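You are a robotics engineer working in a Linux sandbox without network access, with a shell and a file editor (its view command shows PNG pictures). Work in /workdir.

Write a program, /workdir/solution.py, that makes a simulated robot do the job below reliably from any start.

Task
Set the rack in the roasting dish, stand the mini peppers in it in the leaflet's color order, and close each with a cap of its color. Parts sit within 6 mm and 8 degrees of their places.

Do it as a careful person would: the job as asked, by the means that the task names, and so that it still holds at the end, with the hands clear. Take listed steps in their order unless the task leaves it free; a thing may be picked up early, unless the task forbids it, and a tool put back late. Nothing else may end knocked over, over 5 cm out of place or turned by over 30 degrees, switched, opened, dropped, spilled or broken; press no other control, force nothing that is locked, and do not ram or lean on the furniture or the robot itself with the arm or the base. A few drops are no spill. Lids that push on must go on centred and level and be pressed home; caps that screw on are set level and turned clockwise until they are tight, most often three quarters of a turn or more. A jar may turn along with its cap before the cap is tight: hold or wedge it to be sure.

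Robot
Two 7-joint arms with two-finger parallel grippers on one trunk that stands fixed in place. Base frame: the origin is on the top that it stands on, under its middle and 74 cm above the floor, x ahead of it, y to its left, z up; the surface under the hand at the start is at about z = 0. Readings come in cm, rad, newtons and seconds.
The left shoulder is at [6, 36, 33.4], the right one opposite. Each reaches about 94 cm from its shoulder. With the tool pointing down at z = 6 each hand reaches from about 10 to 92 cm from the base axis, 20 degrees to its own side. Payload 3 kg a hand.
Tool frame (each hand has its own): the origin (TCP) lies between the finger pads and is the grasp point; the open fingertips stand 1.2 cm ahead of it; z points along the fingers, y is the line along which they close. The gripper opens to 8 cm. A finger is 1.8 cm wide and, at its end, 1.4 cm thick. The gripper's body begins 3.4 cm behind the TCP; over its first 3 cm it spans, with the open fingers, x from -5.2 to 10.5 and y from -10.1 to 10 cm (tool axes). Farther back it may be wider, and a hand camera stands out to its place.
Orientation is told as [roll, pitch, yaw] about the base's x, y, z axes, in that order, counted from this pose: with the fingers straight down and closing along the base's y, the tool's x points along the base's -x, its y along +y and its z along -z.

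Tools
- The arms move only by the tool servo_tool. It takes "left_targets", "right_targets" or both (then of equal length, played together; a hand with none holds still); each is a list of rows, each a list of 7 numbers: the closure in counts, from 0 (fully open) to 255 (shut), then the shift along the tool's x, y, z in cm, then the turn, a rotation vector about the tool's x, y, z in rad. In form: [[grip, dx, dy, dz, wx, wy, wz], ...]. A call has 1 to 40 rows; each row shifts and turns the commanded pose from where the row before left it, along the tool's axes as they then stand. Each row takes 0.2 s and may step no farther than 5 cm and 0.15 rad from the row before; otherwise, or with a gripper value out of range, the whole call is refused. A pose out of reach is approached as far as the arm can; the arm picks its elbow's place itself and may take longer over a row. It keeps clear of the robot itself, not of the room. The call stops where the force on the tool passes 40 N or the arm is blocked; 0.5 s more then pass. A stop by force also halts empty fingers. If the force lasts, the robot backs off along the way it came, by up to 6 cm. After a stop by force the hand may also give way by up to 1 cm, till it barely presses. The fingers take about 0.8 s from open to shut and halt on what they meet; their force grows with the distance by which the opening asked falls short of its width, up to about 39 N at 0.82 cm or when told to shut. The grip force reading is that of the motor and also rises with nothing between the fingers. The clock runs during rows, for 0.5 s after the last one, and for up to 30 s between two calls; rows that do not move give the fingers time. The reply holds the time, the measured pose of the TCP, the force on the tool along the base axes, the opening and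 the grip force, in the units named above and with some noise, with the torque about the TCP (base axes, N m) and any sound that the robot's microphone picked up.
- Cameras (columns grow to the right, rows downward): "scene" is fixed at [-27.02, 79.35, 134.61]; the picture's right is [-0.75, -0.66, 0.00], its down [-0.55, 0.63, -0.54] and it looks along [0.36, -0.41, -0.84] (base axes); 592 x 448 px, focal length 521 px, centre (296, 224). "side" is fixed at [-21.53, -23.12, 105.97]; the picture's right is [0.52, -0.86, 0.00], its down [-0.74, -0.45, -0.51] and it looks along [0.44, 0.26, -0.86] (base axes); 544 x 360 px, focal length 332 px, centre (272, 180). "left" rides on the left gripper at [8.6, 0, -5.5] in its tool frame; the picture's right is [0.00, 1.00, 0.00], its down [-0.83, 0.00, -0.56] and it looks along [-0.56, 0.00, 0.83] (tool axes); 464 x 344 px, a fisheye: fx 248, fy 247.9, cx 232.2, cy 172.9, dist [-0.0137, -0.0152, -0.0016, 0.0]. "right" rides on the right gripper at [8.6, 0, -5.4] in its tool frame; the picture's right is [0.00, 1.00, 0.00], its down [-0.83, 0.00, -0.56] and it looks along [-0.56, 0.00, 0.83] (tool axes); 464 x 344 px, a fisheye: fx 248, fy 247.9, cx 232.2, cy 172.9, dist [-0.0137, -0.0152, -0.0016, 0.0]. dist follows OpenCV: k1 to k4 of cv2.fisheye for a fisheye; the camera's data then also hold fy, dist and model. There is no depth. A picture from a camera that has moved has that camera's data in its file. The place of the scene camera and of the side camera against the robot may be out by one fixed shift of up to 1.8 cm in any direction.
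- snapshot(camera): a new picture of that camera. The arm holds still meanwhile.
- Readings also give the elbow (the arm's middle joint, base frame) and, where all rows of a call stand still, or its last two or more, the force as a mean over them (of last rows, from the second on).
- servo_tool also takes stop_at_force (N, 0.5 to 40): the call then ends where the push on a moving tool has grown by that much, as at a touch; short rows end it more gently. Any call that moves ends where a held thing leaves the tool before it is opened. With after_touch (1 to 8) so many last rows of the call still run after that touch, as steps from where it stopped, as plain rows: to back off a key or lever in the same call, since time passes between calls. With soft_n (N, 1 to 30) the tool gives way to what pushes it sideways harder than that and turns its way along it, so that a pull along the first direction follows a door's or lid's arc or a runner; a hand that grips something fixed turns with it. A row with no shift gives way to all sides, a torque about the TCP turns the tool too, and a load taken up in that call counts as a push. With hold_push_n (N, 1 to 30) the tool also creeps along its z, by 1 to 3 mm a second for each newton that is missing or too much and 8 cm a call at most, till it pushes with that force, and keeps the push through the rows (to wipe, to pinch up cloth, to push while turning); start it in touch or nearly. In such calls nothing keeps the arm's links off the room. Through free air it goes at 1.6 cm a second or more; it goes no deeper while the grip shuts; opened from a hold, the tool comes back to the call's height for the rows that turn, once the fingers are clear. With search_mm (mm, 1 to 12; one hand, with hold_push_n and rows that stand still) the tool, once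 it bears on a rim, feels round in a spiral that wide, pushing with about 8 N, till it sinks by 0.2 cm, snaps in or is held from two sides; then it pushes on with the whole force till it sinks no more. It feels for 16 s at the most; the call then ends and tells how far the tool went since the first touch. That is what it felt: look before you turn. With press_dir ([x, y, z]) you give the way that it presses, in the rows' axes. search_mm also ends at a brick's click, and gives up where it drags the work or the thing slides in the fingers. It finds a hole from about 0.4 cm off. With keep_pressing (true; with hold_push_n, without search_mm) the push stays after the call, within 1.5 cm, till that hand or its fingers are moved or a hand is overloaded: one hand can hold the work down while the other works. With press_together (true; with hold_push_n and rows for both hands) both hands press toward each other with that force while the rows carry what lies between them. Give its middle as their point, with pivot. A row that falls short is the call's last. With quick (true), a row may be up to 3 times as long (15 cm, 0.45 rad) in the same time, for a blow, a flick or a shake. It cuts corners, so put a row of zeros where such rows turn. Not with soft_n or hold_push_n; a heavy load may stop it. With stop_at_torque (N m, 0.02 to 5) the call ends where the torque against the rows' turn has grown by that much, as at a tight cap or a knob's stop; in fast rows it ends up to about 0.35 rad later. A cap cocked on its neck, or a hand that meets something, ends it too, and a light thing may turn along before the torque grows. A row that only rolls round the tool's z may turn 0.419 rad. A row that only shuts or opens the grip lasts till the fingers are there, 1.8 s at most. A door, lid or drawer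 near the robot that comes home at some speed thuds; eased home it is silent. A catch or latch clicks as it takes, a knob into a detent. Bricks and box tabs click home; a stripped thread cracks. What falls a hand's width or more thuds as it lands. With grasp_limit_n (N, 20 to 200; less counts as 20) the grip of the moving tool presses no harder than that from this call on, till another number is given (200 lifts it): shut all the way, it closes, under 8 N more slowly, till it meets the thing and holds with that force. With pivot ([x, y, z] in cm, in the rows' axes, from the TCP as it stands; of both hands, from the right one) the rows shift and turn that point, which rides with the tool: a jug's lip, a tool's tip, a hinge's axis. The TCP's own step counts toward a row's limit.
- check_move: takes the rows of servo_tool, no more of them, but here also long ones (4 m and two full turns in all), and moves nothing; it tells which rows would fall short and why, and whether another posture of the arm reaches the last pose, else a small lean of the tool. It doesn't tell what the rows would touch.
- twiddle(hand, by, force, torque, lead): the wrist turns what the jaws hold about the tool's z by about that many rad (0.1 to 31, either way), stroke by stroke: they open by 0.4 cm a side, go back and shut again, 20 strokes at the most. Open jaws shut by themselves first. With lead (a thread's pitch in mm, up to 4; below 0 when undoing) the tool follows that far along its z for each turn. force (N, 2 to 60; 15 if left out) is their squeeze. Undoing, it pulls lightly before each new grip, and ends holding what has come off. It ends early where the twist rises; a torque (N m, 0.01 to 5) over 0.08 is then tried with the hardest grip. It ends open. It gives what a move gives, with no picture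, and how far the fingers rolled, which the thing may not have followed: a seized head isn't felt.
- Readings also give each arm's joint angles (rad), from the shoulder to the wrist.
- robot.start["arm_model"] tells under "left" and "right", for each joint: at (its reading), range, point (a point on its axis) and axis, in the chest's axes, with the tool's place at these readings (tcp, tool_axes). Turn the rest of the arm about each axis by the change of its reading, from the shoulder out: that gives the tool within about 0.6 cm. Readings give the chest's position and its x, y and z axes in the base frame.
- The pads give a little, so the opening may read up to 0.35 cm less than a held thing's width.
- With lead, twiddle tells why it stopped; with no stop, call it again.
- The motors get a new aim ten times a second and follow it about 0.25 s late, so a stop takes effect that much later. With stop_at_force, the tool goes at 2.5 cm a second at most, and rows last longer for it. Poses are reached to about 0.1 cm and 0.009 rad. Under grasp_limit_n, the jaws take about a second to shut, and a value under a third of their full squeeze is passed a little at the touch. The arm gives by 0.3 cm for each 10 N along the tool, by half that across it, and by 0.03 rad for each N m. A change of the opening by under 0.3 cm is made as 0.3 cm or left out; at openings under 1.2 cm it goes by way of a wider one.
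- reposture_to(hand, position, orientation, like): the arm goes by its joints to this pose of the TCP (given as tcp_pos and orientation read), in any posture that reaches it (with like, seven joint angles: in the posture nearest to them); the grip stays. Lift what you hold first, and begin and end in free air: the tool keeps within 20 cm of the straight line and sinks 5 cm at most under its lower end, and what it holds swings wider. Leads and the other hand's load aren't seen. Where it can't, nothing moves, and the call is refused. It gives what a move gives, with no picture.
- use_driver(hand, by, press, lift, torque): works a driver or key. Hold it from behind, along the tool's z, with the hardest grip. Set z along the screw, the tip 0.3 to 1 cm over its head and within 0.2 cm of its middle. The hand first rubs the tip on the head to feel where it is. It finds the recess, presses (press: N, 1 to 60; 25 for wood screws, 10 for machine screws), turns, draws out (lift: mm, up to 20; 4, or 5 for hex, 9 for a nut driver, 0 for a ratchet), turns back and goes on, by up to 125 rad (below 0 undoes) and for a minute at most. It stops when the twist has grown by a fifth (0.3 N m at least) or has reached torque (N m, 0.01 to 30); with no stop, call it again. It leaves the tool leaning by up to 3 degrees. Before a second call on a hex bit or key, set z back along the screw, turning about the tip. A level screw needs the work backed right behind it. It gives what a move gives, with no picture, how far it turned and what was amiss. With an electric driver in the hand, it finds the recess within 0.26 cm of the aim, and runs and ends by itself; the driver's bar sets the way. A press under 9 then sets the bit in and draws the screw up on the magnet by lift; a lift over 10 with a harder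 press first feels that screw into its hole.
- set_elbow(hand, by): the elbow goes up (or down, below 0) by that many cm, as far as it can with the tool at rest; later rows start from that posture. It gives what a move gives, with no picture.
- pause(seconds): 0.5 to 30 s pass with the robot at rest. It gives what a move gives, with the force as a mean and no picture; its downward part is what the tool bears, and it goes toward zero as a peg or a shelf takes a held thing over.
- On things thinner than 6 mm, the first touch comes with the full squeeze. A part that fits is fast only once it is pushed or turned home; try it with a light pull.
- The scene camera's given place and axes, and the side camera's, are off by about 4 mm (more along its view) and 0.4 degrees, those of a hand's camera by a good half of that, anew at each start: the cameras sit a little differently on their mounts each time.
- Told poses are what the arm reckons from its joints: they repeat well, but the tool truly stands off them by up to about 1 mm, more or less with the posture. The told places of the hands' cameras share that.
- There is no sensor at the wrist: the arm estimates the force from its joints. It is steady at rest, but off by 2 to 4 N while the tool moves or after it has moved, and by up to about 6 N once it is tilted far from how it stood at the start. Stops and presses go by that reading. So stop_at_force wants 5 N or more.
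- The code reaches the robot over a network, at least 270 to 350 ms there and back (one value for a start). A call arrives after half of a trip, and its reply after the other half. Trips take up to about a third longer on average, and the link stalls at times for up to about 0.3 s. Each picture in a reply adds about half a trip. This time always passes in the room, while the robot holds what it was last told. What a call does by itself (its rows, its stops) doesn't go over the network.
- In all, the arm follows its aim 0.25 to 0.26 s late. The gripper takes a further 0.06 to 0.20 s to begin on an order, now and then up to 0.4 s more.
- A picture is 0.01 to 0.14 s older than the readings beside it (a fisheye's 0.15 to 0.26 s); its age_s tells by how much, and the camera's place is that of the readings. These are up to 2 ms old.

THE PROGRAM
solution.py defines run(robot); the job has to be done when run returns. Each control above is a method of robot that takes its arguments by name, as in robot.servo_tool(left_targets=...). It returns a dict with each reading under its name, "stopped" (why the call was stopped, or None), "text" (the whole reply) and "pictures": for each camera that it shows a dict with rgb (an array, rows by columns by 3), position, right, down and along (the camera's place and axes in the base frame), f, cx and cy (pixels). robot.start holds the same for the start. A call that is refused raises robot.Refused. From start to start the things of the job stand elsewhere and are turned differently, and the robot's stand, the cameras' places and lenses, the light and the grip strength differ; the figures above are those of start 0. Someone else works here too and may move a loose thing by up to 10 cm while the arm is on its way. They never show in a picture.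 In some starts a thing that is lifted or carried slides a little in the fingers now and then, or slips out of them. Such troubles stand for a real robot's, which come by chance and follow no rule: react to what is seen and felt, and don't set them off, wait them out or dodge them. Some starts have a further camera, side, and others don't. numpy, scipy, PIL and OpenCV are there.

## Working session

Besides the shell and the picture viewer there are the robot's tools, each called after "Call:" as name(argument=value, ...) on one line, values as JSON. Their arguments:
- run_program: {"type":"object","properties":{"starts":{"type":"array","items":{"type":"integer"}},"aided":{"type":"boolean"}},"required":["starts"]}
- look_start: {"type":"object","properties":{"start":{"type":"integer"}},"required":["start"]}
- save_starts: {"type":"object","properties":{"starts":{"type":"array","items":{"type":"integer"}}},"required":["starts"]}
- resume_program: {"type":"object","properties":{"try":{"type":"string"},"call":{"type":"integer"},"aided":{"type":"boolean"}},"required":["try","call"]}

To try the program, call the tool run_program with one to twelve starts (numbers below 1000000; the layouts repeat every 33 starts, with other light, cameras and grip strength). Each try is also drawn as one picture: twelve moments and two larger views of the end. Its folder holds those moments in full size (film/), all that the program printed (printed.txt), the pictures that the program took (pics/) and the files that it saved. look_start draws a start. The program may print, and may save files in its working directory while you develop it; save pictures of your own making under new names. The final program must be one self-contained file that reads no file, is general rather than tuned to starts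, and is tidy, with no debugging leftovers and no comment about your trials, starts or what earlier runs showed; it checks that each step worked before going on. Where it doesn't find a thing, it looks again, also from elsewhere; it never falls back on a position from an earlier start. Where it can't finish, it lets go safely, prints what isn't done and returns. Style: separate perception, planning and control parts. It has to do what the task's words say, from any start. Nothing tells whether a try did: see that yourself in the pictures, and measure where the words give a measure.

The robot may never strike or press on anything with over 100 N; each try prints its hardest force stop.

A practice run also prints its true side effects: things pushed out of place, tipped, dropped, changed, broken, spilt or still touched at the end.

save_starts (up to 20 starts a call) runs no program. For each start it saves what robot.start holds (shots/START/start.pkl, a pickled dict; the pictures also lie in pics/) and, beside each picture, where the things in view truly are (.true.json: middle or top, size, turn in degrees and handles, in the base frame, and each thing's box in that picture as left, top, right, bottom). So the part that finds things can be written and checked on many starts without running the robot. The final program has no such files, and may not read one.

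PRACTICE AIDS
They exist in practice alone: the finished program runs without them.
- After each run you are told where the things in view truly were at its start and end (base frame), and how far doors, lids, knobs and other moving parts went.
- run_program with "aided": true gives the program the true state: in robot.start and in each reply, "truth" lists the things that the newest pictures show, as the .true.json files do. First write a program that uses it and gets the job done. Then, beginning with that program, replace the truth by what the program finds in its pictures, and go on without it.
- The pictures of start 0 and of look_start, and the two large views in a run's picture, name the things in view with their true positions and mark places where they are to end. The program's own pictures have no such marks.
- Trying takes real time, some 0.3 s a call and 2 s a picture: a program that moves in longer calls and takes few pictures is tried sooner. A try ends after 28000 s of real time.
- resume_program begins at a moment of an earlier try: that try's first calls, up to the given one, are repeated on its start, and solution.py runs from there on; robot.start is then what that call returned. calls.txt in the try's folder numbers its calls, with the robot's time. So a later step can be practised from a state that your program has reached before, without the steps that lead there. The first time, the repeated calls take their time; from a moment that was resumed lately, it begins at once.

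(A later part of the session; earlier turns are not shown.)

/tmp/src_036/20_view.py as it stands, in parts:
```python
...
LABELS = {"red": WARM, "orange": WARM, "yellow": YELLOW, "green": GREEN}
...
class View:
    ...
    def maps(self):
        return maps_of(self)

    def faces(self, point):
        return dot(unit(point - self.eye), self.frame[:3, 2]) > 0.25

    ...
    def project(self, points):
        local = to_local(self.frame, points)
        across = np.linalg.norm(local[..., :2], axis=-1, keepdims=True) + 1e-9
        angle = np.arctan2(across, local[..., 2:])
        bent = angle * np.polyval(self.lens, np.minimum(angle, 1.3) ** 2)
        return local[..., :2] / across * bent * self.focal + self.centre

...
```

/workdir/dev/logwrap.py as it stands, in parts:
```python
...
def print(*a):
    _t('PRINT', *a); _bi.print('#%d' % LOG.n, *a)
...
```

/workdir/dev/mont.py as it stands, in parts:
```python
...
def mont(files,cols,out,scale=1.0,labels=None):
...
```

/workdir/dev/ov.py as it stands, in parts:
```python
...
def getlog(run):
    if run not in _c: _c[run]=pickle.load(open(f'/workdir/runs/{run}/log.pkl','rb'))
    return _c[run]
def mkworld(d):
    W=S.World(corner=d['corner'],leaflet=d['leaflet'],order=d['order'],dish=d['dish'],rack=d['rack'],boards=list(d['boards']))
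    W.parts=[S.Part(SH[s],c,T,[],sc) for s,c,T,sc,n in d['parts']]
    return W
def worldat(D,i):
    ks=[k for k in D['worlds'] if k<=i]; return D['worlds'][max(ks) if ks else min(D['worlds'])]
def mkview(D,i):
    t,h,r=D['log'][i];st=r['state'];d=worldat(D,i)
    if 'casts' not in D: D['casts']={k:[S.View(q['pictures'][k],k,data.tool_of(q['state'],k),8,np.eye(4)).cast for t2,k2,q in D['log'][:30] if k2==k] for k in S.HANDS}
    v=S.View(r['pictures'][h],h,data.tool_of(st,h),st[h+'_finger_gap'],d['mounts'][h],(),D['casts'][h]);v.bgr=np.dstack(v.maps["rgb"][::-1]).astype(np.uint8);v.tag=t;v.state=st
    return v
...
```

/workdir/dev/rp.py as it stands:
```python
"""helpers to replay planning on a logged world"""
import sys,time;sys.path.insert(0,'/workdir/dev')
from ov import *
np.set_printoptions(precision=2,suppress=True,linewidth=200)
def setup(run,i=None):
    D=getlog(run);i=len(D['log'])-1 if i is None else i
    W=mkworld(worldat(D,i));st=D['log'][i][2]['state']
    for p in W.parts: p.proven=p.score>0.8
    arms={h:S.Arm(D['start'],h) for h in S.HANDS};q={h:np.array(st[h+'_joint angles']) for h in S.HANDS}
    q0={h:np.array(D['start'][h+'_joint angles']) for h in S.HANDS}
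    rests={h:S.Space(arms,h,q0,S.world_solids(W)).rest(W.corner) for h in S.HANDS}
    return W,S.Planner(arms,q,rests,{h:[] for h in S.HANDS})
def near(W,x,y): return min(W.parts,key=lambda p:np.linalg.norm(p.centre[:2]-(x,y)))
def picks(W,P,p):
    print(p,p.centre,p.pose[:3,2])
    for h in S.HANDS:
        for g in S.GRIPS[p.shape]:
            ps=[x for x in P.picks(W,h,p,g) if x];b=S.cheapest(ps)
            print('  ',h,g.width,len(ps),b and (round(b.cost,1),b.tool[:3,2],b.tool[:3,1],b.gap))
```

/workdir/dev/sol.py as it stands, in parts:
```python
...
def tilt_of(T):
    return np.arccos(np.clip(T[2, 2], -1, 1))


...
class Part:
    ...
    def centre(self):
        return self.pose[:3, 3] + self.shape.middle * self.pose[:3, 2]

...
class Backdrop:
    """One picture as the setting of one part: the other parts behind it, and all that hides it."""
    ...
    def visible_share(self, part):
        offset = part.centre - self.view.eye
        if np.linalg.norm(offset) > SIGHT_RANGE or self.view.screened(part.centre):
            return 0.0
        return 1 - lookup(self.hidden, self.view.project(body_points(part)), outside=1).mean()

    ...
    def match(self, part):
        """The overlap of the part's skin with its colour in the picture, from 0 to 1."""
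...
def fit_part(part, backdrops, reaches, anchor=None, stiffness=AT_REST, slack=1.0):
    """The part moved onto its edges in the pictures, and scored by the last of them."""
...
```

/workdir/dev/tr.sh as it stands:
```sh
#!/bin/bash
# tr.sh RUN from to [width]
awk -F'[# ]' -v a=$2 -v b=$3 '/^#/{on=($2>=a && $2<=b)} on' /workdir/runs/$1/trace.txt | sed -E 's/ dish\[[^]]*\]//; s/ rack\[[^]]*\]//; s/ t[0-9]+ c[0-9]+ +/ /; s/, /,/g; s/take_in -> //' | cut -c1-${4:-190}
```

Call:
run_program(starts=[278,280,281,283,285,286,287,288,289], aided=true)

```text
start 278: the program ran to its end; ended at 856 s after 413 calls; force stops 0; side effects: none; picture: runs/037_start278/film.png
truly, at the start (base frame, cm): cream roasting dish middle [32.8, 18.1, 1.7], turned -90.0 degrees; steel pepper rack middle [27.4, 61.2, 2.5], turned -92.0 degrees; red mini pepper middle [21.9, -17.6, 3.8], turned 92.0 degrees; red pepper cap middle [51.9, 54.6, 2.9], turned -90.0 degrees; yellow mini pepper middle [29.8, -10.5, 3.8], turned -176.0 degrees; yellow pepper cap middle [44.0, 46.9, 2.9], turned -50.0 degrees; green mini pepper middle [44.3, -34.8, 2.3], turned -92.0 degrees; green pepper cap middle [44.0, 70.2, 2.9], turned -10.0 degrees; orange mini pepper middle [17.8, -24.6, 2.8], turned 178.0 degrees; orange pepper cap middle [51.9, 62.4, 2.9], turned 30.0 degrees; orange mini pepper middle [33.3, -18.5, 3.8], turned 10.0 degrees; orange pepper cap middle [57.6, 45.6, 2.3], turned -20.0 degrees; green mini pepper middle [14.8, -13.7, 2.8], turned 94.0 degrees; green pepper cap middle [44.0, 54.6, 2.9], turned 110.0 degrees; yellow mini pepper middle [27.5, -36.4, 3.8], turned -169.0 degrees; yellow pepper cap middle [54.8, 76.3, 2.1], turned 75.0 degrees
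truly, at the end (base frame, cm): cream roasting dish middle [32.8, 18.1, 1.7], turned -90.0 degrees; steel pepper rack middle [32.6, 18.3, 2.9], turned -90.0 degrees; red mini pepper middle [28.5, 6.1, 3.2], turned 116.0 degrees; red pepper cap middle [37.1, 30.5, 7.3], turned -145.0 degrees; yellow mini pepper middle [37.1, 22.5, 3.2], turned 178.0 degrees; yellow pepper cap middle [28.2, 14.4, 7.3], turned -157.0 degrees; green mini pepper middle [28.2, 22.4, 3.2], turned 90.0 degrees; green pepper cap middle [20.7, 27.7, 1.4], turned 46.0 degrees; orange mini pepper middle [37.3, 6.2, 3.2], turned -124.0 degrees; orange pepper cap middle [28.4, 30.3, 7.3], turned 52.0 degrees; orange mini pepper middle [28.3, 30.3, 3.2], turned -12.0 degrees; orange pepper cap middle [37.3, 6.3, 7.3], turned -76.0 degrees; green mini pepper middle [37.0, 14.4, 3.2], turned 109.0 degrees; green pepper cap middle [28.3, 22.5, 7.3], turned 46.0 degrees; yellow mini pepper middle [28.1, 14.4, 3.2], turned 164.0 degrees; yellow pepper cap middle [37.2, 22.4, 7.3], turned 71.0 degrees
#51 Trying again: the fingers closed to 0.0 cm on the steel rack.
#112 DROP yellow pepper [ 0.3 -6.2 13.2]
#115 Trying again: the yellow pepper slipped out of the fingers.
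#256 DROP green cap [-5.7 -6.1 16.5]
#259 Trying again: the green cap slipped out of the fingers.
#377 Trying again: no cap can be brought to its place.
#390 Trying again: the green cap can't be taken as it lies.
#396 Trying again: no cap can be brought to its place.
#413 Not in place: green cap 2.
cpu 107 pics 103 t 855.6 MB 336

start 280: the program ran to its end; ended at 897 s after 435 calls; force stops 0; side effects: none; picture: runs/037_start280/film.png
truly, at the start (base frame, cm): cream roasting dish middle [26.9, 24.4, 1.7], turned -87.0 degrees; steel pepper rack middle [23.1, 63.6, 2.5], turned -92.0 degrees; red mini pepper middle [10.2, -3.9, 2.8], turned 137.0 degrees; red pepper cap middle [50.2, 60.3, 2.9], turned -4.0 degrees; yellow mini pepper middle [29.3, -1.2, 3.8], turned -14.0 degrees; yellow pepper cap middle [41.0, 52.9, 2.9], turned -48.0 degrees; green mini pepper middle [29.4, -32.4, 3.8], turned 69.0 degrees; green pepper cap middle [40.3, 76.2, 2.9], turned -8.0 degrees; orange mini pepper middle [9.9, -18.5, 2.8], turned -81.0 degrees; orange pepper cap middle [51.1, 69.0, 2.9], turned -100.0 degrees; orange mini pepper middle [33.4, -9.8, 3.8], turned 87.0 degrees; orange pepper cap middle [48.9, 53.2, 2.9], turned 72.0 degrees; green mini pepper middle [20.2, -4.7, 3.8], turned 36.0 degrees; green pepper cap middle [40.8, 60.7, 2.9], turned 112.0 degrees; yellow mini pepper middle [20.5, -28.7, 3.8], turned 61.0 degrees; yellow pepper cap middle [49.8, 79.2, 2.9], turned -132.0 degrees
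truly, at the end (base frame, cm): cream roasting dish middle [26.9, 24.4, 1.7], turned -87.0 degrees; steel pepper rack middle [26.9, 24.4, 2.9], turned -87.0 degrees; red mini pepper middle [30.6, 36.3, 3.2], turned -175.0 degrees; red pepper cap middle [23.2, 12.3, 7.3], turned -102.0 degrees; yellow mini pepper middle [22.8, 20.3, 3.2], turned -29.0 degrees; yellow pepper cap middle [22.7, 20.2, 7.3], turned -126.0 degrees; green mini pepper middle [22.3, 28.1, 3.2], turned 35.0 degrees; green pepper cap middle [22.3, 28.2, 7.3], turned -146.0 degrees; orange mini pepper middle [31.9, 12.8, 3.2], turned -136.0 degrees; orange pepper cap middle [22.0, 36.0, 7.3], turned -142.0 degrees; orange mini pepper middle [22.2, 36.1, 3.2], turned 91.0 degrees; orange pepper cap middle [31.9, 12.7, 7.3], turned 5.0 degrees; green mini pepper middle [31.6, 20.7, 3.2], turned 31.0 degrees; green pepper cap middle [31.5, 20.6, 7.3], turned 94.0 degrees; yellow mini pepper middle [30.9, 28.7, 3.2], turned 40.0 degrees; yellow pepper cap middle [31.0, 28.6, 7.3], turned 124.0 degrees
#158 DROP green pepper [ 5.   1.1 13.3]
#161 Trying again: the green pepper slipped out of the fingers.
#326 DROP green cap [ 3.   1.5 16.5]
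#329 Trying again: the green cap slipped out of the fingers.
#435 The job is done.
cpu 95 pics 94 t 897.0 MB 346

start 281: the program ran to its end; ended at 1038 s after 500 calls; force stops 0; side effects: none; picture: runs/037_start281/film.png
truly, at the start (base frame, cm): cream roasting dish middle [26.3, 19.6, 1.7], turned -94.0 degrees; steel pepper rack middle [23.0, 60.3, 2.5], turned -93.0 degrees; red mini pepper middle [66.6, -25.8, 2.3], turned 155.0 degrees; red pepper cap middle [46.9, 54.6, 2.9], turned -90.0 degrees; yellow mini pepper middle [32.4, -12.6, 3.8], turned -84.0 degrees; yellow pepper cap middle [39.0, 46.9, 2.9], turned -50.0 degrees; green mini pepper middle [31.4, -39.4, 3.8], turned 56.0 degrees; green pepper cap middle [38.5, 76.4, 2.1], turned -148.0 degrees; orange mini pepper middle [29.2, -16.6, 3.3], turned -102.0 degrees; orange pepper cap middle [46.9, 62.4, 2.9], turned 30.0 degrees; orange mini pepper middle [33.2, -21.1, 3.8], turned -44.0 degrees; orange pepper cap middle [52.8, 46.8, 2.1], turned 109.0 degrees; green mini pepper middle [18.8, -10.1, 3.8], turned 49.0 degrees; green pepper cap middle [39.0, 54.6, 2.9], turned 110.0 degrees; yellow mini pepper middle [19.6, -36.1, 3.8], turned 52.0 degrees; yellow pepper cap middle [48.3, 76.0, 2.4], turned -131.0 degrees
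truly, at the end (base frame, cm): cream roasting dish middle [26.3, 19.6, 1.7], turned -94.0 degrees; steel pepper rack middle [26.5, 19.6, 2.9], turned -94.0 degrees; red mini pepper middle [21.3, 8.0, 3.2], turned 18.0 degrees; red pepper cap middle [21.2, 8.0, 7.3], turned -172.0 degrees; yellow mini pepper middle [31.0, 23.5, 3.2], turned 165.0 degrees; yellow pepper cap middle [21.7, 15.9, 7.3], turned -152.0 degrees; green mini pepper middle [22.4, 23.9, 3.2], turned 50.0 degrees; green pepper cap middle [22.3, 24.0, 7.3], turned 119.0 degrees; orange mini pepper middle [29.9, 7.6, 3.2], turned -154.0 degrees; orange pepper cap middle [22.8, 32.1, 7.3], turned -64.0 degrees; orange mini pepper middle [22.9, 32.0, 3.2], turned -69.0 degrees; orange pepper cap middle [29.7, 7.5, 7.3], turned 61.0 degrees; green mini pepper middle [30.6, 15.2, 3.2], turned 61.0 degrees; green pepper cap middle [30.4, 15.3, 7.3], turned 77.0 degrees; yellow mini pepper middle [21.7, 16.1, 3.2], turned 50.0 degrees; yellow pepper cap middle [31.0, 23.3, 7.3], turned -76.0 degrees
#149 DROP yellow pepper [-5.6  6.8 13.2]
#152 Trying again: the yellow pepper slipped out of the fingers.
#336 DROP yellow cap [ 2.2 -3.5 16.5]
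#339 Trying again: the yellow cap slipped out of the fingers.
#500 The job is done.
cpu 96 pics 113 t 1038.1 MB 344

start 283: the program ran to its end; ended at 891 s after 426 calls; force stops 0; side effects: none; picture: runs/037_start283/film.png
truly, at the start (base frame, cm): cream roasting dish middle [30.6, 7.1, 1.7], turned -95.0 degrees; steel pepper rack middle [28.0, 50.4, 2.5], turned -91.0 degrees; red mini pepper middle [17.7, -42.5, 2.8], turned -170.0 degrees; red pepper cap middle [51.6, 46.0, 2.9], turned -91.0 degrees; yellow mini pepper middle [36.9, -19.4, 3.8], turned -35.0 degrees; yellow pepper cap middle [43.6, 38.3, 2.9], turned -51.0 degrees; green mini pepper middle [25.5, -39.0, 3.8], turned -5.0 degrees; green pepper cap middle [43.4, 67.6, 2.3], turned 80.0 degrees; orange mini pepper middle [14.9, -24.2, 2.8], turned 75.0 degrees; orange pepper cap middle [57.5, 54.7, 2.3], turned 170.0 degrees; orange mini pepper middle [30.8, -51.5, 2.8], turned 139.0 degrees; orange pepper cap middle [54.8, 36.9, 2.9], turned 47.0 degrees; green mini pepper middle [24.2, -26.3, 3.8], turned -13.0 degrees; green pepper cap middle [43.7, 46.1, 2.9], turned 109.0 degrees; yellow mini pepper middle [13.8, -52.4, 2.3], turned 113.0 degrees; yellow pepper cap middle [57.9, 64.2, 2.1], turned 66.0 degrees
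truly, at the end (base frame, cm): cream roasting dish middle [30.6, 7.1, 1.7], turned -95.0 degrees; steel pepper rack middle [30.6, 7.1, 2.9], turned -94.0 degrees; red mini pepper middle [25.4, -4.4, 3.2], turned 112.0 degrees; red pepper cap middle [35.9, 18.8, 7.3], turned -166.0 degrees; yellow mini pepper middle [25.9, 3.6, 3.2], turned 20.0 degrees; yellow pepper cap middle [26.0, 3.7, 7.3], turned -66.0 degrees; green mini pepper middle [34.6, 2.7, 3.2], turned 102.0 degrees; green pepper cap middle [26.5, 11.5, 7.3], turned 140.0 degrees; orange mini pepper middle [27.1, 19.5, 3.2], turned 37.0 degrees; orange pepper cap middle [27.2, 19.6, 7.3], turned 7.0 degrees; orange mini pepper middle [34.1, -5.2, 3.2], turned -171.0 degrees; orange pepper cap middle [34.0, -5.1, 7.3], turned -104.0 degrees; green mini pepper middle [26.5, 11.6, 3.2], turned -107.0 degrees; green pepper cap middle [34.6, 2.8, 7.3], turned -20.0 degrees; yellow mini pepper middle [35.1, 10.9, 3.2], turned -31.0 degrees; yellow pepper cap middle [35.2, 10.9, 7.3], turned 24.0 degrees
#164 Trying again: the red pepper can't be taken as it lies.
#188 DROP red pepper [ 8.5 -2.3 13.4]
#191 Trying again: the red pepper slipped out of the fingers.
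#263 Trying again: the yellow pepper slipped out of the fingers.
#319 DROP green cap [-4.2 -5.2 16.4]
#322 Trying again: the green cap slipped out of the fingers.
#426 The job is done.
cpu 99 pics 91 t 890.9 MB 320

start 285: the program ran to its end; ended at 878 s after 411 calls; force stops 0; side effects: none; picture: runs/037_start285/film.png
truly, at the start (base frame, cm): cream roasting dish middle [30.6, 17.0, 1.7], turned -94.0 degrees; steel pepper rack middle [28.9, 57.1, 2.5], turned -90.0 degrees; red mini pepper middle [16.4, -22.9, 2.8], turned 77.0 degrees; red pepper cap middle [52.0, 54.6, 2.9], turned -90.0 degrees; yellow mini pepper middle [36.6, -10.6, 3.8], turned -11.0 degrees; yellow pepper cap middle [44.0, 46.9, 2.9], turned -50.0 degrees; green mini pepper middle [33.7, -37.5, 3.8], turned 93.0 degrees; green pepper cap middle [44.8, 73.5, 2.9], turned 11.0 degrees; orange mini pepper middle [14.9, -15.3, 2.8], turned 99.0 degrees; orange pepper cap middle [57.8, 61.0, 2.1], turned 6.0 degrees; orange mini pepper middle [33.3, -18.5, 3.8], turned 10.0 degrees; orange pepper cap middle [52.0, 46.9, 2.9], turned 70.0 degrees; green mini pepper middle [24.7, -19.2, 3.8], turned -4.0 degrees; green pepper cap middle [44.0, 54.6, 2.9], turned 110.0 degrees; yellow mini pepper middle [20.1, -36.5, 3.8], turned -131.0 degrees; yellow pepper cap middle [57.8, 73.7, 2.3], turned -62.0 degrees
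truly, at the end (base frame, cm): cream roasting dish middle [30.6, 17.0, 1.7], turned -94.0 degrees; steel pepper rack middle [30.7, 17.0, 2.9], turned -94.0 degrees; red mini pepper middle [25.3, 5.4, 3.2], turned 152.0 degrees; red pepper cap middle [35.7, 28.8, 7.3], turned -69.0 degrees; yellow mini pepper middle [26.1, 13.5, 3.2], turned 18.0 degrees; yellow pepper cap middle [35.4, 20.8, 7.3], turned -111.0 degrees; green mini pepper middle [26.5, 21.6, 3.2], turned 106.0 degrees; green pepper cap middle [26.6, 21.5, 7.3], turned -88.0 degrees; orange mini pepper middle [34.1, 4.9, 3.2], turned -2.0 degrees; orange pepper cap middle [34.1, 4.8, 7.3], turned -56.0 degrees; orange mini pepper middle [27.1, 29.4, 3.2], turned -78.0 degrees; orange pepper cap middle [27.2, 29.5, 7.3], turned -8.0 degrees; green mini pepper middle [34.6, 12.9, 3.2], turned -16.0 degrees; green pepper cap middle [34.8, 12.9, 7.3], turned 97.0 degrees; yellow mini pepper middle [35.3, 20.6, 3.2], turned 158.0 degrees; yellow pepper cap middle [26.3, 13.4, 7.3], turned 48.0 degrees
#77 Trying again: a finger touched something on its way to the green pepper.
#182 DROP orange pepper [11.   1.1 13.3]
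#185 Trying again: the orange pepper slipped out of the fingers.
#266 DROP yellow cap [ 6.1 -5.7 16.3]
#269 Trying again: the yellow cap slipped out of the fingers.
#411 The job is done.
cpu 85 pics 91 t 877.5 MB 324

start 286: the simulator could not run this start; take another

start 287: the program ran to its end; ended at 1042 s after 520 calls; force stops 0; side effects: none; picture: runs/037_start287/film.png
truly, at the start (base frame, cm): cream roasting dish middle [30.5, 18.0, 1.7], turned -89.0 degrees; steel pepper rack middle [27.2, 59.2, 2.5], turned -86.0 degrees; red mini pepper middle [14.9, -16.9, 2.8], turned 62.0 degrees; red pepper cap middle [51.9, 54.6, 2.9], turned -90.0 degrees; yellow mini pepper middle [33.3, -10.5, 3.8], turned -65.0 degrees; yellow pepper cap middle [44.0, 46.9, 2.9], turned -50.0 degrees; green mini pepper middle [31.0, -45.8, 2.3], turned 20.0 degrees; green pepper cap middle [42.6, 71.7, 2.9], turned 51.0 degrees; orange mini pepper middle [24.7, -26.5, 3.8], turned -15.0 degrees; orange pepper cap middle [51.9, 62.4, 2.9], turned 30.0 degrees; orange mini pepper middle [33.3, -18.5, 3.8], turned 10.0 degrees; orange pepper cap middle [54.8, 43.7, 2.9], turned 147.0 degrees; green mini pepper middle [25.2, -7.2, 3.8], turned -159.0 degrees; green pepper cap middle [44.0, 54.6, 2.9], turned 110.0 degrees; yellow mini pepper middle [21.5, -36.4, 3.8], turned -63.0 degrees; yellow pepper cap middle [54.9, 76.3, 2.1], turned -135.0 degrees
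truly, at the end (base frame, cm): cream roasting dish middle [30.5, 18.0, 1.7], turned -89.0 degrees; steel pepper rack middle [30.5, 17.9, 2.9], turned -89.0 degrees; red mini pepper middle [26.3, 5.9, 3.2], turned 32.0 degrees; red pepper cap middle [51.9, 54.6, 2.9], turned -90.0 degrees; yellow mini pepper middle [26.4, 14.0, 3.2], turned -45.0 degrees; yellow pepper cap middle [49.9, -20.1, 1.9], turned 22.0 degrees; green mini pepper middle [34.8, 14.0, 3.2], turned -31.0 degrees; green pepper cap middle [33.9, -16.1, 2.9], turned -80.0 degrees; orange mini pepper middle [26.0, 29.6, 3.2], turned -69.0 degrees; orange pepper cap middle [25.9, 29.7, 7.3], turned -163.0 degrees; orange mini pepper middle [35.1, 6.2, 3.2], turned 34.0 degrees; orange pepper cap middle [54.8, 43.7, 2.9], turned 147.0 degrees; green mini pepper middle [25.9, 22.0, 3.2], turned -165.0 degrees; green pepper cap middle [25.9, 22.0, 7.3], turned 145.0 degrees; yellow mini pepper middle [34.7, 22.0, 3.2], turned -49.0 degrees; yellow pepper cap middle [54.9, 76.3, 2.1], turned -135.0 degrees
#90 Trying again: the red pepper is not where it was.
#137 DROP yellow pepper [-2.5  2.4 12.8]
#140 Trying again: the yellow pepper slipped out of the fingers.
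#198 Trying again: the green pepper can't be taken as it lies.
#280 Trying again: the orange cap could not be set down there.
#319 DROP green cap [-0.8 -3.7 16.4]
#322 Trying again: the green cap slipped out of the fingers.
#430 Trying again: the yellow cap need not go there after all.
#446 Trying again: the yellow pepper is not where it was.
#479 Trying again: no pepper can be brought to its place.
#483 Trying again: the yellow pepper is not where it was.
#485 Trying again: no pepper can be brought to its place.
#489 Trying again: the yellow pepper is not where it was.
#496 Trying again: no pepper can be brought to its place.
#502 Trying again: the yellow pepper is not where it was.
#518 Trying again: no pepper can be brought to its place.
#520 Not in place: yellow pepper 3, orange cap 1, green cap 2, yellow cap 3, red cap 5, yellow cap 6.
cpu 154 pics 132 t 1042.3 MB 377

start 288: the program ran to its end; ended at 2990 s after 1648 calls; force stops 0; side effects: none; picture: runs/037_start288/film.png
truly, at the start (base frame, cm): cream roasting dish middle [30.4, 17.1, 1.7], turned -88.0 degrees; steel pepper rack middle [28.2, 62.2, 2.5], turned -99.0 degrees; red mini pepper middle [15.0, -26.7, 2.8], turned 104.0 degrees; red pepper cap middle [55.1, 54.9, 2.9], turned -96.0 degrees; yellow mini pepper middle [33.1, -9.9, 3.8], turned -39.0 degrees; yellow pepper cap middle [46.4, 48.0, 2.9], turned -56.0 degrees; green mini pepper middle [37.3, -46.4, 2.3], turned -168.0 degrees; green pepper cap middle [48.3, 73.5, 2.9], turned 5.0 degrees; orange mini pepper middle [23.9, -24.6, 3.8], turned 171.0 degrees; orange pepper cap middle [55.9, 62.6, 2.9], turned 24.0 degrees; orange mini pepper middle [32.4, -19.9, 3.8], turned 159.0 degrees; orange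 pepper cap middle [56.7, 47.5, 2.9], turned 14.0 degrees; green mini pepper middle [16.0, -12.9, 2.8], turned 21.0 degrees; green pepper cap middle [47.2, 55.7, 2.9], turned 104.0 degrees; yellow mini pepper middle [27.5, -37.7, 3.8], turned -12.0 degrees; yellow pepper cap middle [56.7, 70.3, 2.9], turned 144.0 degrees
truly, at the end (base frame, cm): cream roasting dish middle [30.4, 17.1, 1.7], turned -88.0 degrees; steel pepper rack middle [30.3, 16.9, 2.9], turned -88.0 degrees; red mini pepper middle [26.3, 4.9, 3.2], turned 92.0 degrees; red pepper cap middle [26.4, 4.9, 7.3], turned -77.0 degrees; yellow mini pepper middle [26.1, 12.5, 3.2], turned -74.0 degrees; yellow pepper cap middle [34.6, 21.1, 7.3], turned -51.0 degrees; green mini pepper middle [34.9, 13.2, 3.2], turned 65.0 degrees; green pepper cap middle [26.0, 20.9, 7.3], turned -38.0 degrees; orange mini pepper middle [25.4, 28.9, 3.2], turned 136.0 degrees; orange pepper cap middle [25.6, 28.8, 7.3], turned -111.0 degrees; orange mini pepper middle [34.8, 5.2, 3.2], turned 166.0 degrees; orange pepper cap middle [35.0, 5.2, 7.3], turned -11.0 degrees; green mini pepper middle [25.9, 20.8, 3.2], turned -18.0 degrees; green pepper cap middle [29.7, 13.8, 5.5], turned 13.0 degrees; yellow mini pepper middle [34.6, 21.2, 3.2], turned 42.0 degrees; yellow pepper cap middle [26.1, 12.6, 7.3], turned -61.0 degrees
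#95 DROP red pepper [-9.   7.3 13.2]
#98 Trying again: the red pepper slipped out of the fingers.
#128 Trying again: the red pepper could not be set down there.
#218 Trying again: the green pepper can't be taken as it lies.
#364 DROP green cap [ 2.3  0.9 16.6]
#367 Trying again: the green cap slipped out of the fingers.
#514 Trying again: no cap can be brought to its place.
#1648 Not in place: green cap 2.
cpu 228 pics 506 t 2989.4 MB 762

start 289: the program ran to its end; ended at 786 s after 403 calls; force stops 0; side effects: none; picture: runs/037_start289/film.png
truly, at the start (base frame, cm): cream roasting dish middle [30.3, 11.5, 1.7], turned -90.0 degrees; steel pepper rack middle [27.5, 54.6, 2.5], turned -87.0 degrees; red mini pepper middle [16.4, -28.2, 2.8], turned 19.0 degrees; red pepper cap middle [54.6, 48.6, 2.9], turned -25.0 degrees; yellow mini pepper middle [35.6, -14.2, 3.8], turned -9.0 degrees; yellow pepper cap middle [44.0, 41.9, 2.9], turned -50.0 degrees; green mini pepper middle [34.4, -41.4, 3.8], turned 18.0 degrees; green pepper cap middle [44.0, 65.1, 2.9], turned -10.0 degrees; orange mini pepper middle [24.7, -31.5, 3.8], turned -15.0 degrees; orange pepper cap middle [52.0, 57.4, 2.9], turned 30.0 degrees; orange mini pepper middle [33.3, -23.5, 3.8], turned 10.0 degrees; orange pepper cap middle [54.6, 38.9, 2.9], turned -61.0 degrees; green mini pepper middle [17.5, -14.1, 2.8], turned -26.0 degrees; green pepper cap middle [44.0, 49.6, 2.9], turned 110.0 degrees; yellow mini pepper middle [27.1, -49.4, 2.3], turned 2.0 degrees; yellow pepper cap middle [55.3, 68.7, 2.9], turned -141.0 degrees
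truly, at the end (base frame, cm): cream roasting dish middle [30.3, 11.5, 1.7], turned -90.0 degrees; steel pepper rack middle [30.4, 11.4, 2.9], turned -90.0 degrees; red mini pepper middle [26.2, -0.6, 3.2], turned 177.0 degrees; red pepper cap middle [26.2, -0.5, 7.3], turned -116.0 degrees; yellow mini pepper middle [26.2, 7.3, 3.2], turned 8.0 degrees; yellow pepper cap middle [26.2, 7.4, 7.3], turned -159.0 degrees; green mini pepper middle [34.7, 7.4, 3.2], turned 29.0 degrees; green pepper cap middle [26.1, 15.6, 7.3], turned -106.0 degrees; orange mini pepper middle [26.2, 23.4, 3.2], turned 8.0 degrees; orange pepper cap middle [26.1, 23.5, 7.3], turned 62.0 degrees; orange mini pepper middle [34.8, -0.6, 3.2], turned 42.0 degrees; orange pepper cap middle [34.7, -0.4, 7.3], turned -109.0 degrees; green mini pepper middle [26.1, 15.6, 3.2], turned -71.0 degrees; green pepper cap middle [34.8, 7.2, 7.3], turned -120.0 degrees; yellow mini pepper middle [34.7, 15.5, 3.2], turned -42.0 degrees; yellow pepper cap middle [34.6, 15.7, 7.3], turned 143.0 degrees
#65 Trying again: the fingers closed to 0.0 cm on the orange pepper.
#154 DROP red pepper [11.7 -6.9 13.1]
#157 Trying again: the red pepper slipped out of the fingers.
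#220 Trying again: the yellow pepper can't be taken as it lies.
#381 DROP orange cap [12.   3.7 15.9]
#384 Trying again: the orange cap slipped out of the fingers.
#393 Trying again: no cap can be brought to its place.
#403 The job is done.
cpu 93 pics 90 t 785.8 MB 328
```

```bash
cd /workdir; bash dev/tr.sh 037_start287 319 520 210 | grep -v -E "repos|servo" | head -150
```

```text
#319 PRINT DROP green cap [-0.8 -3.7 16.4]
#322 PRINT Trying again: the green cap slipped out of the fingers.
#322 search 
#324 pic75 10P 7C
#328 pic76 10P 7C
#332 pic77 10P 7C
#336 pic78 10P 7C
#340 pic79 10P 7C
#344 pic80 10P 7C
#348 pic81 11P 7C
#350 pic82 10P 7C
#352 pic83 10P 7C
#355 pic84 10P 7C
#357 pic85 10P 7C
#360 pic86 11P 7C
#362 pic87 11P 7C
#364 pic88 11P 7C
#367 pic89 11P 7C
#369 pic90 11P 7C
#372 pic91 11P 7C
#375 pic92 11P 7C
#375 next_move -> red cap hole 3 cost 3.9
#379 pic93 11P 7C
#379 take red cap c[43.92,62.48,2.17] tilt1 s0.99 v3 | left tcp[43.9,62.5,2.8] z[-0.24,0.21,-0.95] cost0.5 | left tcp[34.4,30.0,7.1] z[-0.3,-0.16,-0.94] cost2.0
#383 plan_place -> left tcp[34.4,30.0,7.1] z[-0.3,-0.16,-0.94] cost2.1
#386 pic94 10P 7C LOAD red cap c[34.47,30.17,15.43] tilt7 s0.88 v1 intool[-0.69,0.05,1.77]
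#386 plan_place -> left tcp[34.3,29.9,7.2] z[-0.24,-0.06,-0.97] cost1.0
#388 release red cap c[34.38,30.16,6.88] tilt0 s0.88 v1
#391 pic95 10P 8C
#391 next_move -> green cap hole None cost 4.1
#395 pic96 10P 8C
#395 take green cap c[26.51,18.04,6.78] tilt4 s0.99 v3 | right tcp[26.4,18.0,7.7] z[0.07,-0.0,-1.0] cost1.0 | right tcp[34.0,-16.0,3.2] z[0.0,0.0,-1.0] cost1.5
#399 plan_place -> right tcp[34.1,-16.0,3.1] z[-0.0,0.0,-1.0] cost1.5
#401 pic97 10P 7C LOAD green cap c[34.02,-15.96,11.19] tilt2 s0.79 v1 intool[0.05,0.06,2.11]
#401 plan_place -> right tcp[34.1,-16.1,3.1] z[-0.03,0.02,-1.0] cost0.4
#403 release green cap c[33.92,-15.99,2.27] tilt0 s0.79 v1
#406 pic98 10P 8C
#406 next_move -> green cap hole 6 cost 4.5
#410 pic99 10P 8C
#410 take green cap c[43.94,54.67,2.19] tilt1 s0.99 v3 | left tcp[43.9,54.7,2.9] z[-0.32,0.37,-0.87] cost0.7 | left tcp[25.9,22.0,7.2] z[-0.43,0.25,-0.87] cost2.2
#414 plan_place -> left tcp[25.8,22.0,7.2] z[-0.43,0.26,-0.86] cost2.4
#416 pic100 10P 7C LOAD green cap c[25.97,21.98,15.42] tilt2 s0.97 v1 intool[-1.1,0.0,1.63]
#416 plan_place -> left tcp[25.7,22.0,7.3] z[-0.45,0.12,-0.88] cost0.9
#418 release green cap c[25.86,22.0,6.77] tilt0 s0.97 v1
#421 pic101 10P 8C
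#421 next_move -> yellow cap hole 5 cost 3.8
#424 pic102 10P 8C
#424 take yellow cap c[43.93,46.99,2.29] tilt4 s0.95 v3 | left tcp[43.9,47.0,2.9] z[-0.11,0.06,-0.99] cost0.4 | left tcp[26.3,14.0,7.1] z[-0.13,0.12,-0.98] cost2.1
#428 plan_place -> left tcp[26.3,14.0,7.1] z[-0.12,0.12,-0.99] cost2.4
#430 pic103 9P 7C LOAD yellow cap c[26.3,13.97,15.36] tilt2 s0.90 v1 intool[-0.41,0.02,1.97]
#430 PRINT Trying again: the yellow cap need not go there after all.
#430 plan_place -> left tcp[49.9,-20.1,2.0] z[-0.11,-0.08,-0.99] cost2.7
#430 plan_place -> left tcp[49.9,-20.1,2.0] z[-0.11,-0.08,-0.99] cost2.7
#433 pic104 9P 7C LOAD yellow cap c[49.95,-19.87,10.16] tilt2 s0.93 v1 intool[-0.45,0.08,1.98]
#433 plan_place -> left tcp[49.9,-20.2,2.0] z[-0.14,-0.07,-0.99] cost0.8
#435 release yellow cap c[49.95,-19.99,1.17] tilt0 s0.93 v1
#438 pic105 9P 8C
#438 next_move -> yellow pepper hole 2 cost 7.4
#444 pic106 9P 8C
#446 pic107 10P 8C
#446 PRINT Trying again: the yellow pepper is not where it was.
#446 next_move -> yellow pepper hole 2 cost 8.1
#449 pic108 10P 8C
#449 next_move -> yellow pepper hole None cost 15.3
#453 pic109 8P 8C
#453 next_move -> yellow pepper hole 2 cost 6.9
#456 pic110 9P 8C
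#458 pic111 9P 8C
#458 next_move -> yellow pepper hole None cost 5.2
#461 pic112 10P 8C
#461 next_move -> yellow pepper hole None cost 17.2
#466 pic113 9P 8C
#466 next_move -> yellow pepper hole None cost 8.6
#470 pic114 9P 8C
#470 next_move -> yellow pepper hole None cost 17.4
#474 pic115 10P 8C
#476 pic116 12P 8C
#479 pic117 12P 8C
#479 PRINT Trying again: no pepper can be brought to its place.
#479 next_move -> yellow pepper hole None cost 5.8
#483 pic118 9P 9C
#483 PRINT Trying again: the yellow pepper is not where it was.
#485 pic119 9P 9C
#485 PRINT Trying again: no pepper can be brought to its place.
#487 pic120 10P 9C
#487 next_move -> yellow pepper hole 2 cost 6.5
#489 pic121 11P 8C
#489 PRINT Trying again: the yellow pepper is not where it was.
#489 next_move -> yellow pepper hole None cost 9.4
#493 pic122 10P 8C
#496 pic123 9P 8C
#496 PRINT Trying again: no pepper can be brought to its place.
#496 next_move -> yellow pepper hole 2 cost 7.4
#500 pic124 9P 8C
#502 pic125 8P 8C
#502 PRINT Trying again: the yellow pepper is not where it was.
#502 next_move -> yellow pepper hole None cost 7.6
#506 pic126 7P 8C
#506 search 
#510 pic127 7P 8C
#512 pic128 11P 8C
#514 pic129 12P 8C
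#516 pic130 12P 8C
#518 pic131 12P 8C
#518 PRINT Trying again: no pepper can be brought to its place.
#518 stand_back 
   red cap c[51.85,54.69,2.13] tilt2 s0.99 v3
   orange cap c[54.67,43.75,2.15] tilt3 s0.99 v3
   yellow cap c[54.64,76.07,1.46] tilt5 s0.99 v3
   orange pepper c[25.91,29.64,3.31] tilt0 s0.95 v3
   green pepper c[25.82,22.0,3.31] tilt0 s0.95 v3
   red pepper c[34.32,30.12,3.3] tilt0 s0.90 v3
   yellow pepper c[26.32,14.04,3.3] tilt0 s0.90 v3
   orange pepper c[35.05,6.23,3.3] tilt0 s0.98 v3
   green pepper c[34.76,14.01,3.31] tilt0 s0.94 v3
   red pepper c[26.25,5.95,3.3] tilt0 s0.94 v3
   orange cap c[25.86,29.87,6.5] tilt0 s0.99 v3
   red cap c[34.35,30.15,6.5] tilt0 s0.99 v3
   green cap c[33.87,-16.0,2.2] tilt2 s1.00 v2
   green cap c[25.87,22.01,6.5] tilt0 s0.99 v2
   yellow cap c[49.7,-20.08,1.43] tilt3 s0.97 v1
   yellow pepper c[5.19,99.93,2.54] tilt86 s0.71 v1 UNPROVEN
   yellow pepper c[2.23,84.15,2.5] tilt85 s0.65 v1 UNPROVEN
   yellow pepper c[34.02,23.3,5.93] tilt19 s0.95 v1 UNPROVEN
   yellow pepper c[2.12,95.74,2.61] tilt81 s0.73 v2 UNPROVEN
   yellow pepper c[8.83,97.84,2.5] tilt84 s0.76 v2 UNPROVEN
#520 PRINT Not in place: yellow pepper 3,orange cap 1,green cap 2,yellow cap 3,red cap 5,yellow cap 6.
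```

```bash
cd /workdir/dev; export OMP_NUM_THREADS=1; python3 ov.py 037_start287 3 1.0 101 103 106 107 108 109 112 118 128; cat > q.py <<'E'
from rp import *
D=getlog('037_start287')
for i in range(100,132):
    d=worldat(D,i);W=mkworld(d)
    print(i,[(str(p),p.centre.round(1).tolist(),int(np.degrees(S.tilt_of(p.pose))),round(float(p.score),2)) for p in W.parts if np.linalg.norm(p.centre[:2]-(34.7,22))<5])
E
python3 q.py
```

```text
100 [('yellow pepper', [34.7, 22.1, 3.3], 0, 0.76)]
101 [('yellow pepper', [34.7, 22.1, 3.3], 0, 0.63)]
102 [('yellow pepper', [34.7, 22.1, 3.3], 0, 0.63)]
103 []
104 []
105 []
106 []
107 []
108 []
109 []
110 []
111 []
112 []
113 []
114 []
115 []
116 []
117 []
118 []
119 []
120 []
121 []
122 []
123 []
124 []
125 []
126 []
127 []
128 [('yellow pepper', [34.0, 23.3, 5.9], 18, 0.95)]
129 [('yellow pepper', [34.0, 23.3, 5.9], 18, 0.95)]
130 [('yellow pepper', [34.0, 23.3, 5.9], 18, 0.95)]
131 [('yellow pepper', [34.0, 23.3, 5.9], 18, 0.95)]
```

View /workdir/view/a.png

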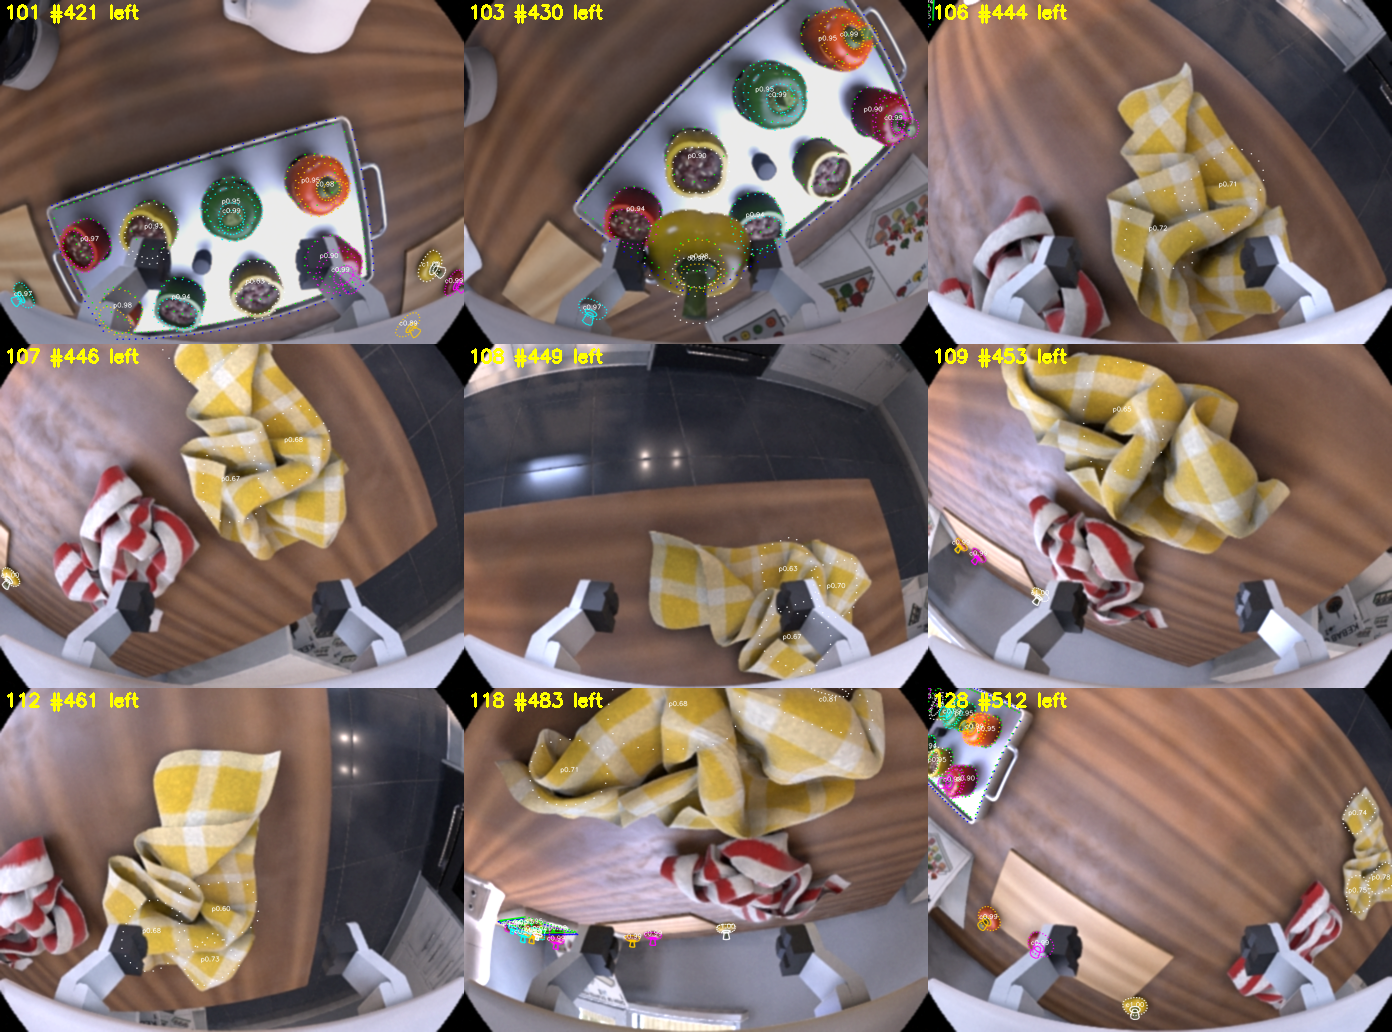

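```bash
cd /workdir; for p in 028 029 030 031 032 033 034 035 036 037; do echo $p takes $(cat runs/${p}_*/trace.txt 2>/dev/null| grep -E " take " | grep -v steel | wc -l) unproven $(cat runs/${p}_*/trace.txt 2>/dev/null| grep -E " take " | grep -v steel | grep UNPROVEN | wc -l); done; grep -E " take " runs/03*/trace.txt | grep -v steel | grep UNPROVEN | cut -c1-150; echo; grep -E " take " runs/03*/trace.txt | grep -v steel | sed -E 's/.* s([01]\.[0-9]+) v.*/\1/' | sort -n | awk '{a[NR]=$1}END{print a[1],a[int(NR*0.005)],a[int(NR*0.01)],a[int(NR*0.05)],a[int(NR*.5)],NR}'; bash dev/tr.sh 037_start288 364 520 210 | grep -v -E "repos|servo" | head -40
```

```text
028 takes 199 unproven 0
029 takes 188 unproven 0
030 takes 200 unproven 0
031 takes 198 unproven 0
032 takes 195 unproven 0
033 takes 200 unproven 0
034 takes 155 unproven 2
035 takes 137 unproven 0
036 takes 163 unproven 0
037 takes 163 unproven 0
runs/034_start266/trace.txt:#479 t979 c110 take orange pepper c[35.85, 12.35, 6.43] tilt153 s0.74 v2 UNPROVEN | left tcp[35.7, 12.6, 6.5] z[0.15, -0.3
runs/034_start266/trace.txt:#569 t1149 c123 take orange pepper c[35.53, 12.86, 5.22] tilt84 s0.67 v1 UNPROVEN | left tcp[36.2, 11.8, 5.7] z[-0.29, 0.4

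runs/034_start266/trace.txt:#609 0.81 0.85 0.91 0.98 1411
#364 PRINT DROP green cap [ 2.3  0.9 16.6]
#367 PRINT Trying again: the green cap slipped out of the fingers.
#367 search 
#370 pic80 10P 8C
#373 pic81 10P 7C
#376 pic82 11P 7C
#380 pic83 11P 7C
#383 pic84 11P 7C
#386 pic85 11P 7C
#389 pic86 11P 7C
#392 pic87 11P 7C
#395 pic88 11P 7C
#398 pic89 11P 7C
#402 pic90 11P 7C
#406 pic91 11P 7C
#410 pic92 11P 7C
#412 pic93 11P 7C
#415 pic94 9P 7C
#417 pic95 9P 7C
#419 pic96 9P 7C
#422 pic97 9P 7C
#424 pic98 9P 7C
#427 pic99 9P 7C
#427 next_move -> red cap hole 4 cost 4.2
#430 pic100 9P 7C
#430 take red cap c[54.83,54.97,2.3] tilt3 s0.93 v2 | left tcp[54.8,54.9,2.8] z[0.03,0.05,-1.0] cost0.6 | left tcp[26.3,5.0,7.0] z[0.0,0.0,-1.0] cost2.1
#434 plan_place -> left tcp[26.4,5.0,7.0] z[0.0,0.0,-1.0] cost2.3
#437 pic101 9P 6C LOAD red cap c[26.46,5.11,15.47] tilt3 s0.72 v1 intool[-0.02,0.01,1.69]
#437 plan_place -> left tcp[26.3,4.9,7.0] z[0.03,0.05,-1.0] cost1.1
#439 release red cap c[26.34,4.96,6.79] tilt0 s0.72 v1
#442 pic102 9P 7C
#442 next_move -> orange cap hole 0 cost 3.5
#447 pic103 9P 7C
#447 take orange cap c[56.5,47.55,2.17] tilt2 s0.97 v3 | left tcp[56.5,47.5,2.7] z[0.03,0.01,-1.0] cost0.4 | left tcp[34.9,5.2,7.0] z[0.0,0.0,-1.0] cost1.8
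#451 plan_place -> left tcp[35.0,5.2,7.0] z[0.0,0.0,-1.0] cost2.1
#455 pic104 9P 6C LOAD orange cap c[35.03,5.32,15.49] tilt1 s0.88 v1 intool[-0.03,0.04,1.72]
#455 plan_place -> left tcp[34.9,5.2,7.0] z[0.02,0.02,-1.0] cost1.0
#457 release orange cap c[34.98,5.21,6.76] tilt0 s0.88 v1
#460 pic105 9P 7C
#460 search 
```

```bash
cd /workdir/dev; export OMP_NUM_THREADS=1; sed -n 1,58p ../src/20_view.py; cat > q.py <<'E'
from rp import *
D=getlog('037_start287');ims=[]
W=mkworld(worldat(D,100));p=near(W,34.7,22)
for i in range(60,106):
    v=mkview(D,i);Wi=mkworld(worldat(D,i))
    if not v.faces(p.centre): continue
    oth=[q for q in Wi.parts if np.linalg.norm(q.centre-p.centre)>2]
    b=S.Backdrop(Wi,v,p,oth)
    if b.visible_share(p)<0.7: continue
    f=S.fit_part(p,[b],(0.8,0.5,0.4,0.3))
    print(i,'%.0f'%np.linalg.norm(v.eye-p.centre),'%.2f %.2f'%(b.match(p),f.score),f.centre)
    if i in (95,96,100,101,103):
        u=v.project(p.centre).astype(int);sl=(slice(max(u[1]-50,0),u[1]+50),slice(max(u[0]-50,0),u[0]+50))
        a=cv2.resize(v.bgr[sl],(300,300),interpolation=cv2.INTER_CUBIC)
        c=np.dstack([np.clip(m[sl]*255,0,255) for m in (v.maps['colours'][S.LABELS['yellow']],v.maps['colours'][S.GREEN],v.maps['colours'][S.WARM])]).astype(np.uint8)
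        ims+=[a,cv2.resize(c,(300,300))]
mont(ims,4,'/workdir/view/a.png',1.0,['']*len(ims))
E
python3 q.py
```

```text
# ----------------------------------------------------------------------------------------------
# Perception: pictures, edges and the fit of a pose to them
# ----------------------------------------------------------------------------------------------

WARM, YELLOW, GREEN, DULL, HOLLOW, UNSURE = range(6)
LABELS = {"red": WARM, "orange": WARM, "yellow": YELLOW, "green": GREEN}
PALE_PATCH, PALE = grid((0.0, -0.4, -0.8), np.r_[-8:-5:0.25, 5:8:0.25], (-3.4,)), np.array([1.0, 1.0, 1.125])


def ramp(value, low, high):
    return np.clip((value - low) / (high - low), 0.0, 1.0)


def colour_maps(u, v, value):
    """How surely each pixel is red or orange, yellow, green, or none of them.

    u is its share of red over green, v of green over blue. Glare pales a bright skin, while wood
    and stuffing are reddest in the shade; so the bounds go by the pixel's value and by the wood.
    """
    def by_value(*bounds):
        return np.interp(value, (60, 130, 200), bounds)

    wooden = (u > 0.08) & (u < 0.38) & (v > -0.05) & (v < 0.3) & (value > 35)
    wood = np.percentile(u[wooden], 90) if wooden.sum() > 2000 else 0.27
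    margins = [np.minimum(u - by_value(0.17, 0.3, 0.55) * v - wood - by_value(0.13, 0.05, -0.06), u - 1.1 * v),
               np.minimum(v - 0.86 * u - by_value(0.12, 0.11, 0.06), u + 0.19 * v - 0.06),
               np.minimum(0.63 * v - u - by_value(0.09, 0.11, 0.13), 0.06 - u - 0.19 * v)]
    colours = [ramp(margin, -width, width) for margin, width in zip(margins, (0.06, 0.07, 0.07))]
    colours[YELLOW] *= 1 - cv2.dilate(colours[GREEN], np.ones((5, 5))) * (u < 0.12)
    return np.stack(colours + [1 - np.max(colours, 0)]).astype(np.float32)


def smooth(image):
    return cv2.split(cv2.GaussianBlur(image.astype(np.float32), (0, 0), 0.7))


@lru_cache(maxsize=12)
def maps_of(view):
    """The maps that things are looked for in. They are large, so only those last used are kept."""
    rgb = r, g, b = [np.minimum(channel / share, 255 / view.balance.max())
                     for channel, share in zip(smooth(view.image), view.balance)]
    value = np.maximum(np.maximum(r, g), b) + 6
    chroma = np.stack([r - g, g - b]) / value
    return {"rgb": rgb, "chroma": chroma, "colours": colour_maps(*chroma, value), "bright": np.log(value),
            "light": np.log(g + 6), "pale": np.log(b + 6), "warm": np.log((r + 6) / (b + 6))}


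def finger_hulls(gap):
    """Convex pieces (tool frame) that cover what a hand's camera sees of its own gripper."""
    tip = np.vstack([grid((-1.05, 1.05), (-0.1, 1.6), (1.4,)), grid((-1.2, 1.2), (-0.1, 2.1), (-0.9,))])
    root = np.vstack([grid((-1.2, 1.2), (0.2, 2.1), (-0.6,)), grid((-1.3, 1.3), (1.0, 3.1), (-3.6,))])
    fingers = [(piece + (0, gap / 2, 0)) * (1, side, 1) for piece in (tip, root) for side in (1, -1)]
    return fingers + [grid((-2.3, 2.3), (y, y + 1.5), (-3.15, -6.0)) for y in np.arange(-10.5, 10, 1.5)]


class View:
    """A picture of a hand's fisheye camera.

63 18 0.98 0.98 [34.64 21.94  3.3 ]
75 33 0.59 0.58 [34.65 22.01  3.3 ]
76 18 0.97 0.98 [34.59 22.06  3.3 ]
77 32 0.77 0.75 [34.64 22.02  3.3 ]
78 18 0.96 0.98 [34.59 22.03  3.3 ]
79 33 0.66 0.67 [34.63 22.06  3.3 ]
80 18 0.97 0.98 [34.59 22.03  3.3 ]
81 31 0.96 0.96 [34.61 22.02  3.3 ]
82 26 0.55 0.57 [34.73 22.09  3.3 ]
83 34 0.85 0.90 [34.63 21.95  3.3 ]
84 45 0.90 0.95 [34.77 22.26  3.3 ]
85 45 0.89 0.95 [34.68 22.28  3.3 ]
86 51 0.92 0.96 [34.68 21.88  3.3 ]
94 22 0.87 0.85 [34.65 22.16  3.3 ]
95 22 0.85 0.83 [34.66 22.13  3.3 ]
96 25 0.64 0.66 [34.78 22.12  3.3 ]
101 26 0.53 0.52 [34.61 22.11  3.3 ]
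103 24 0.50 0.51 [34.69 22.07  3.3 ]
```

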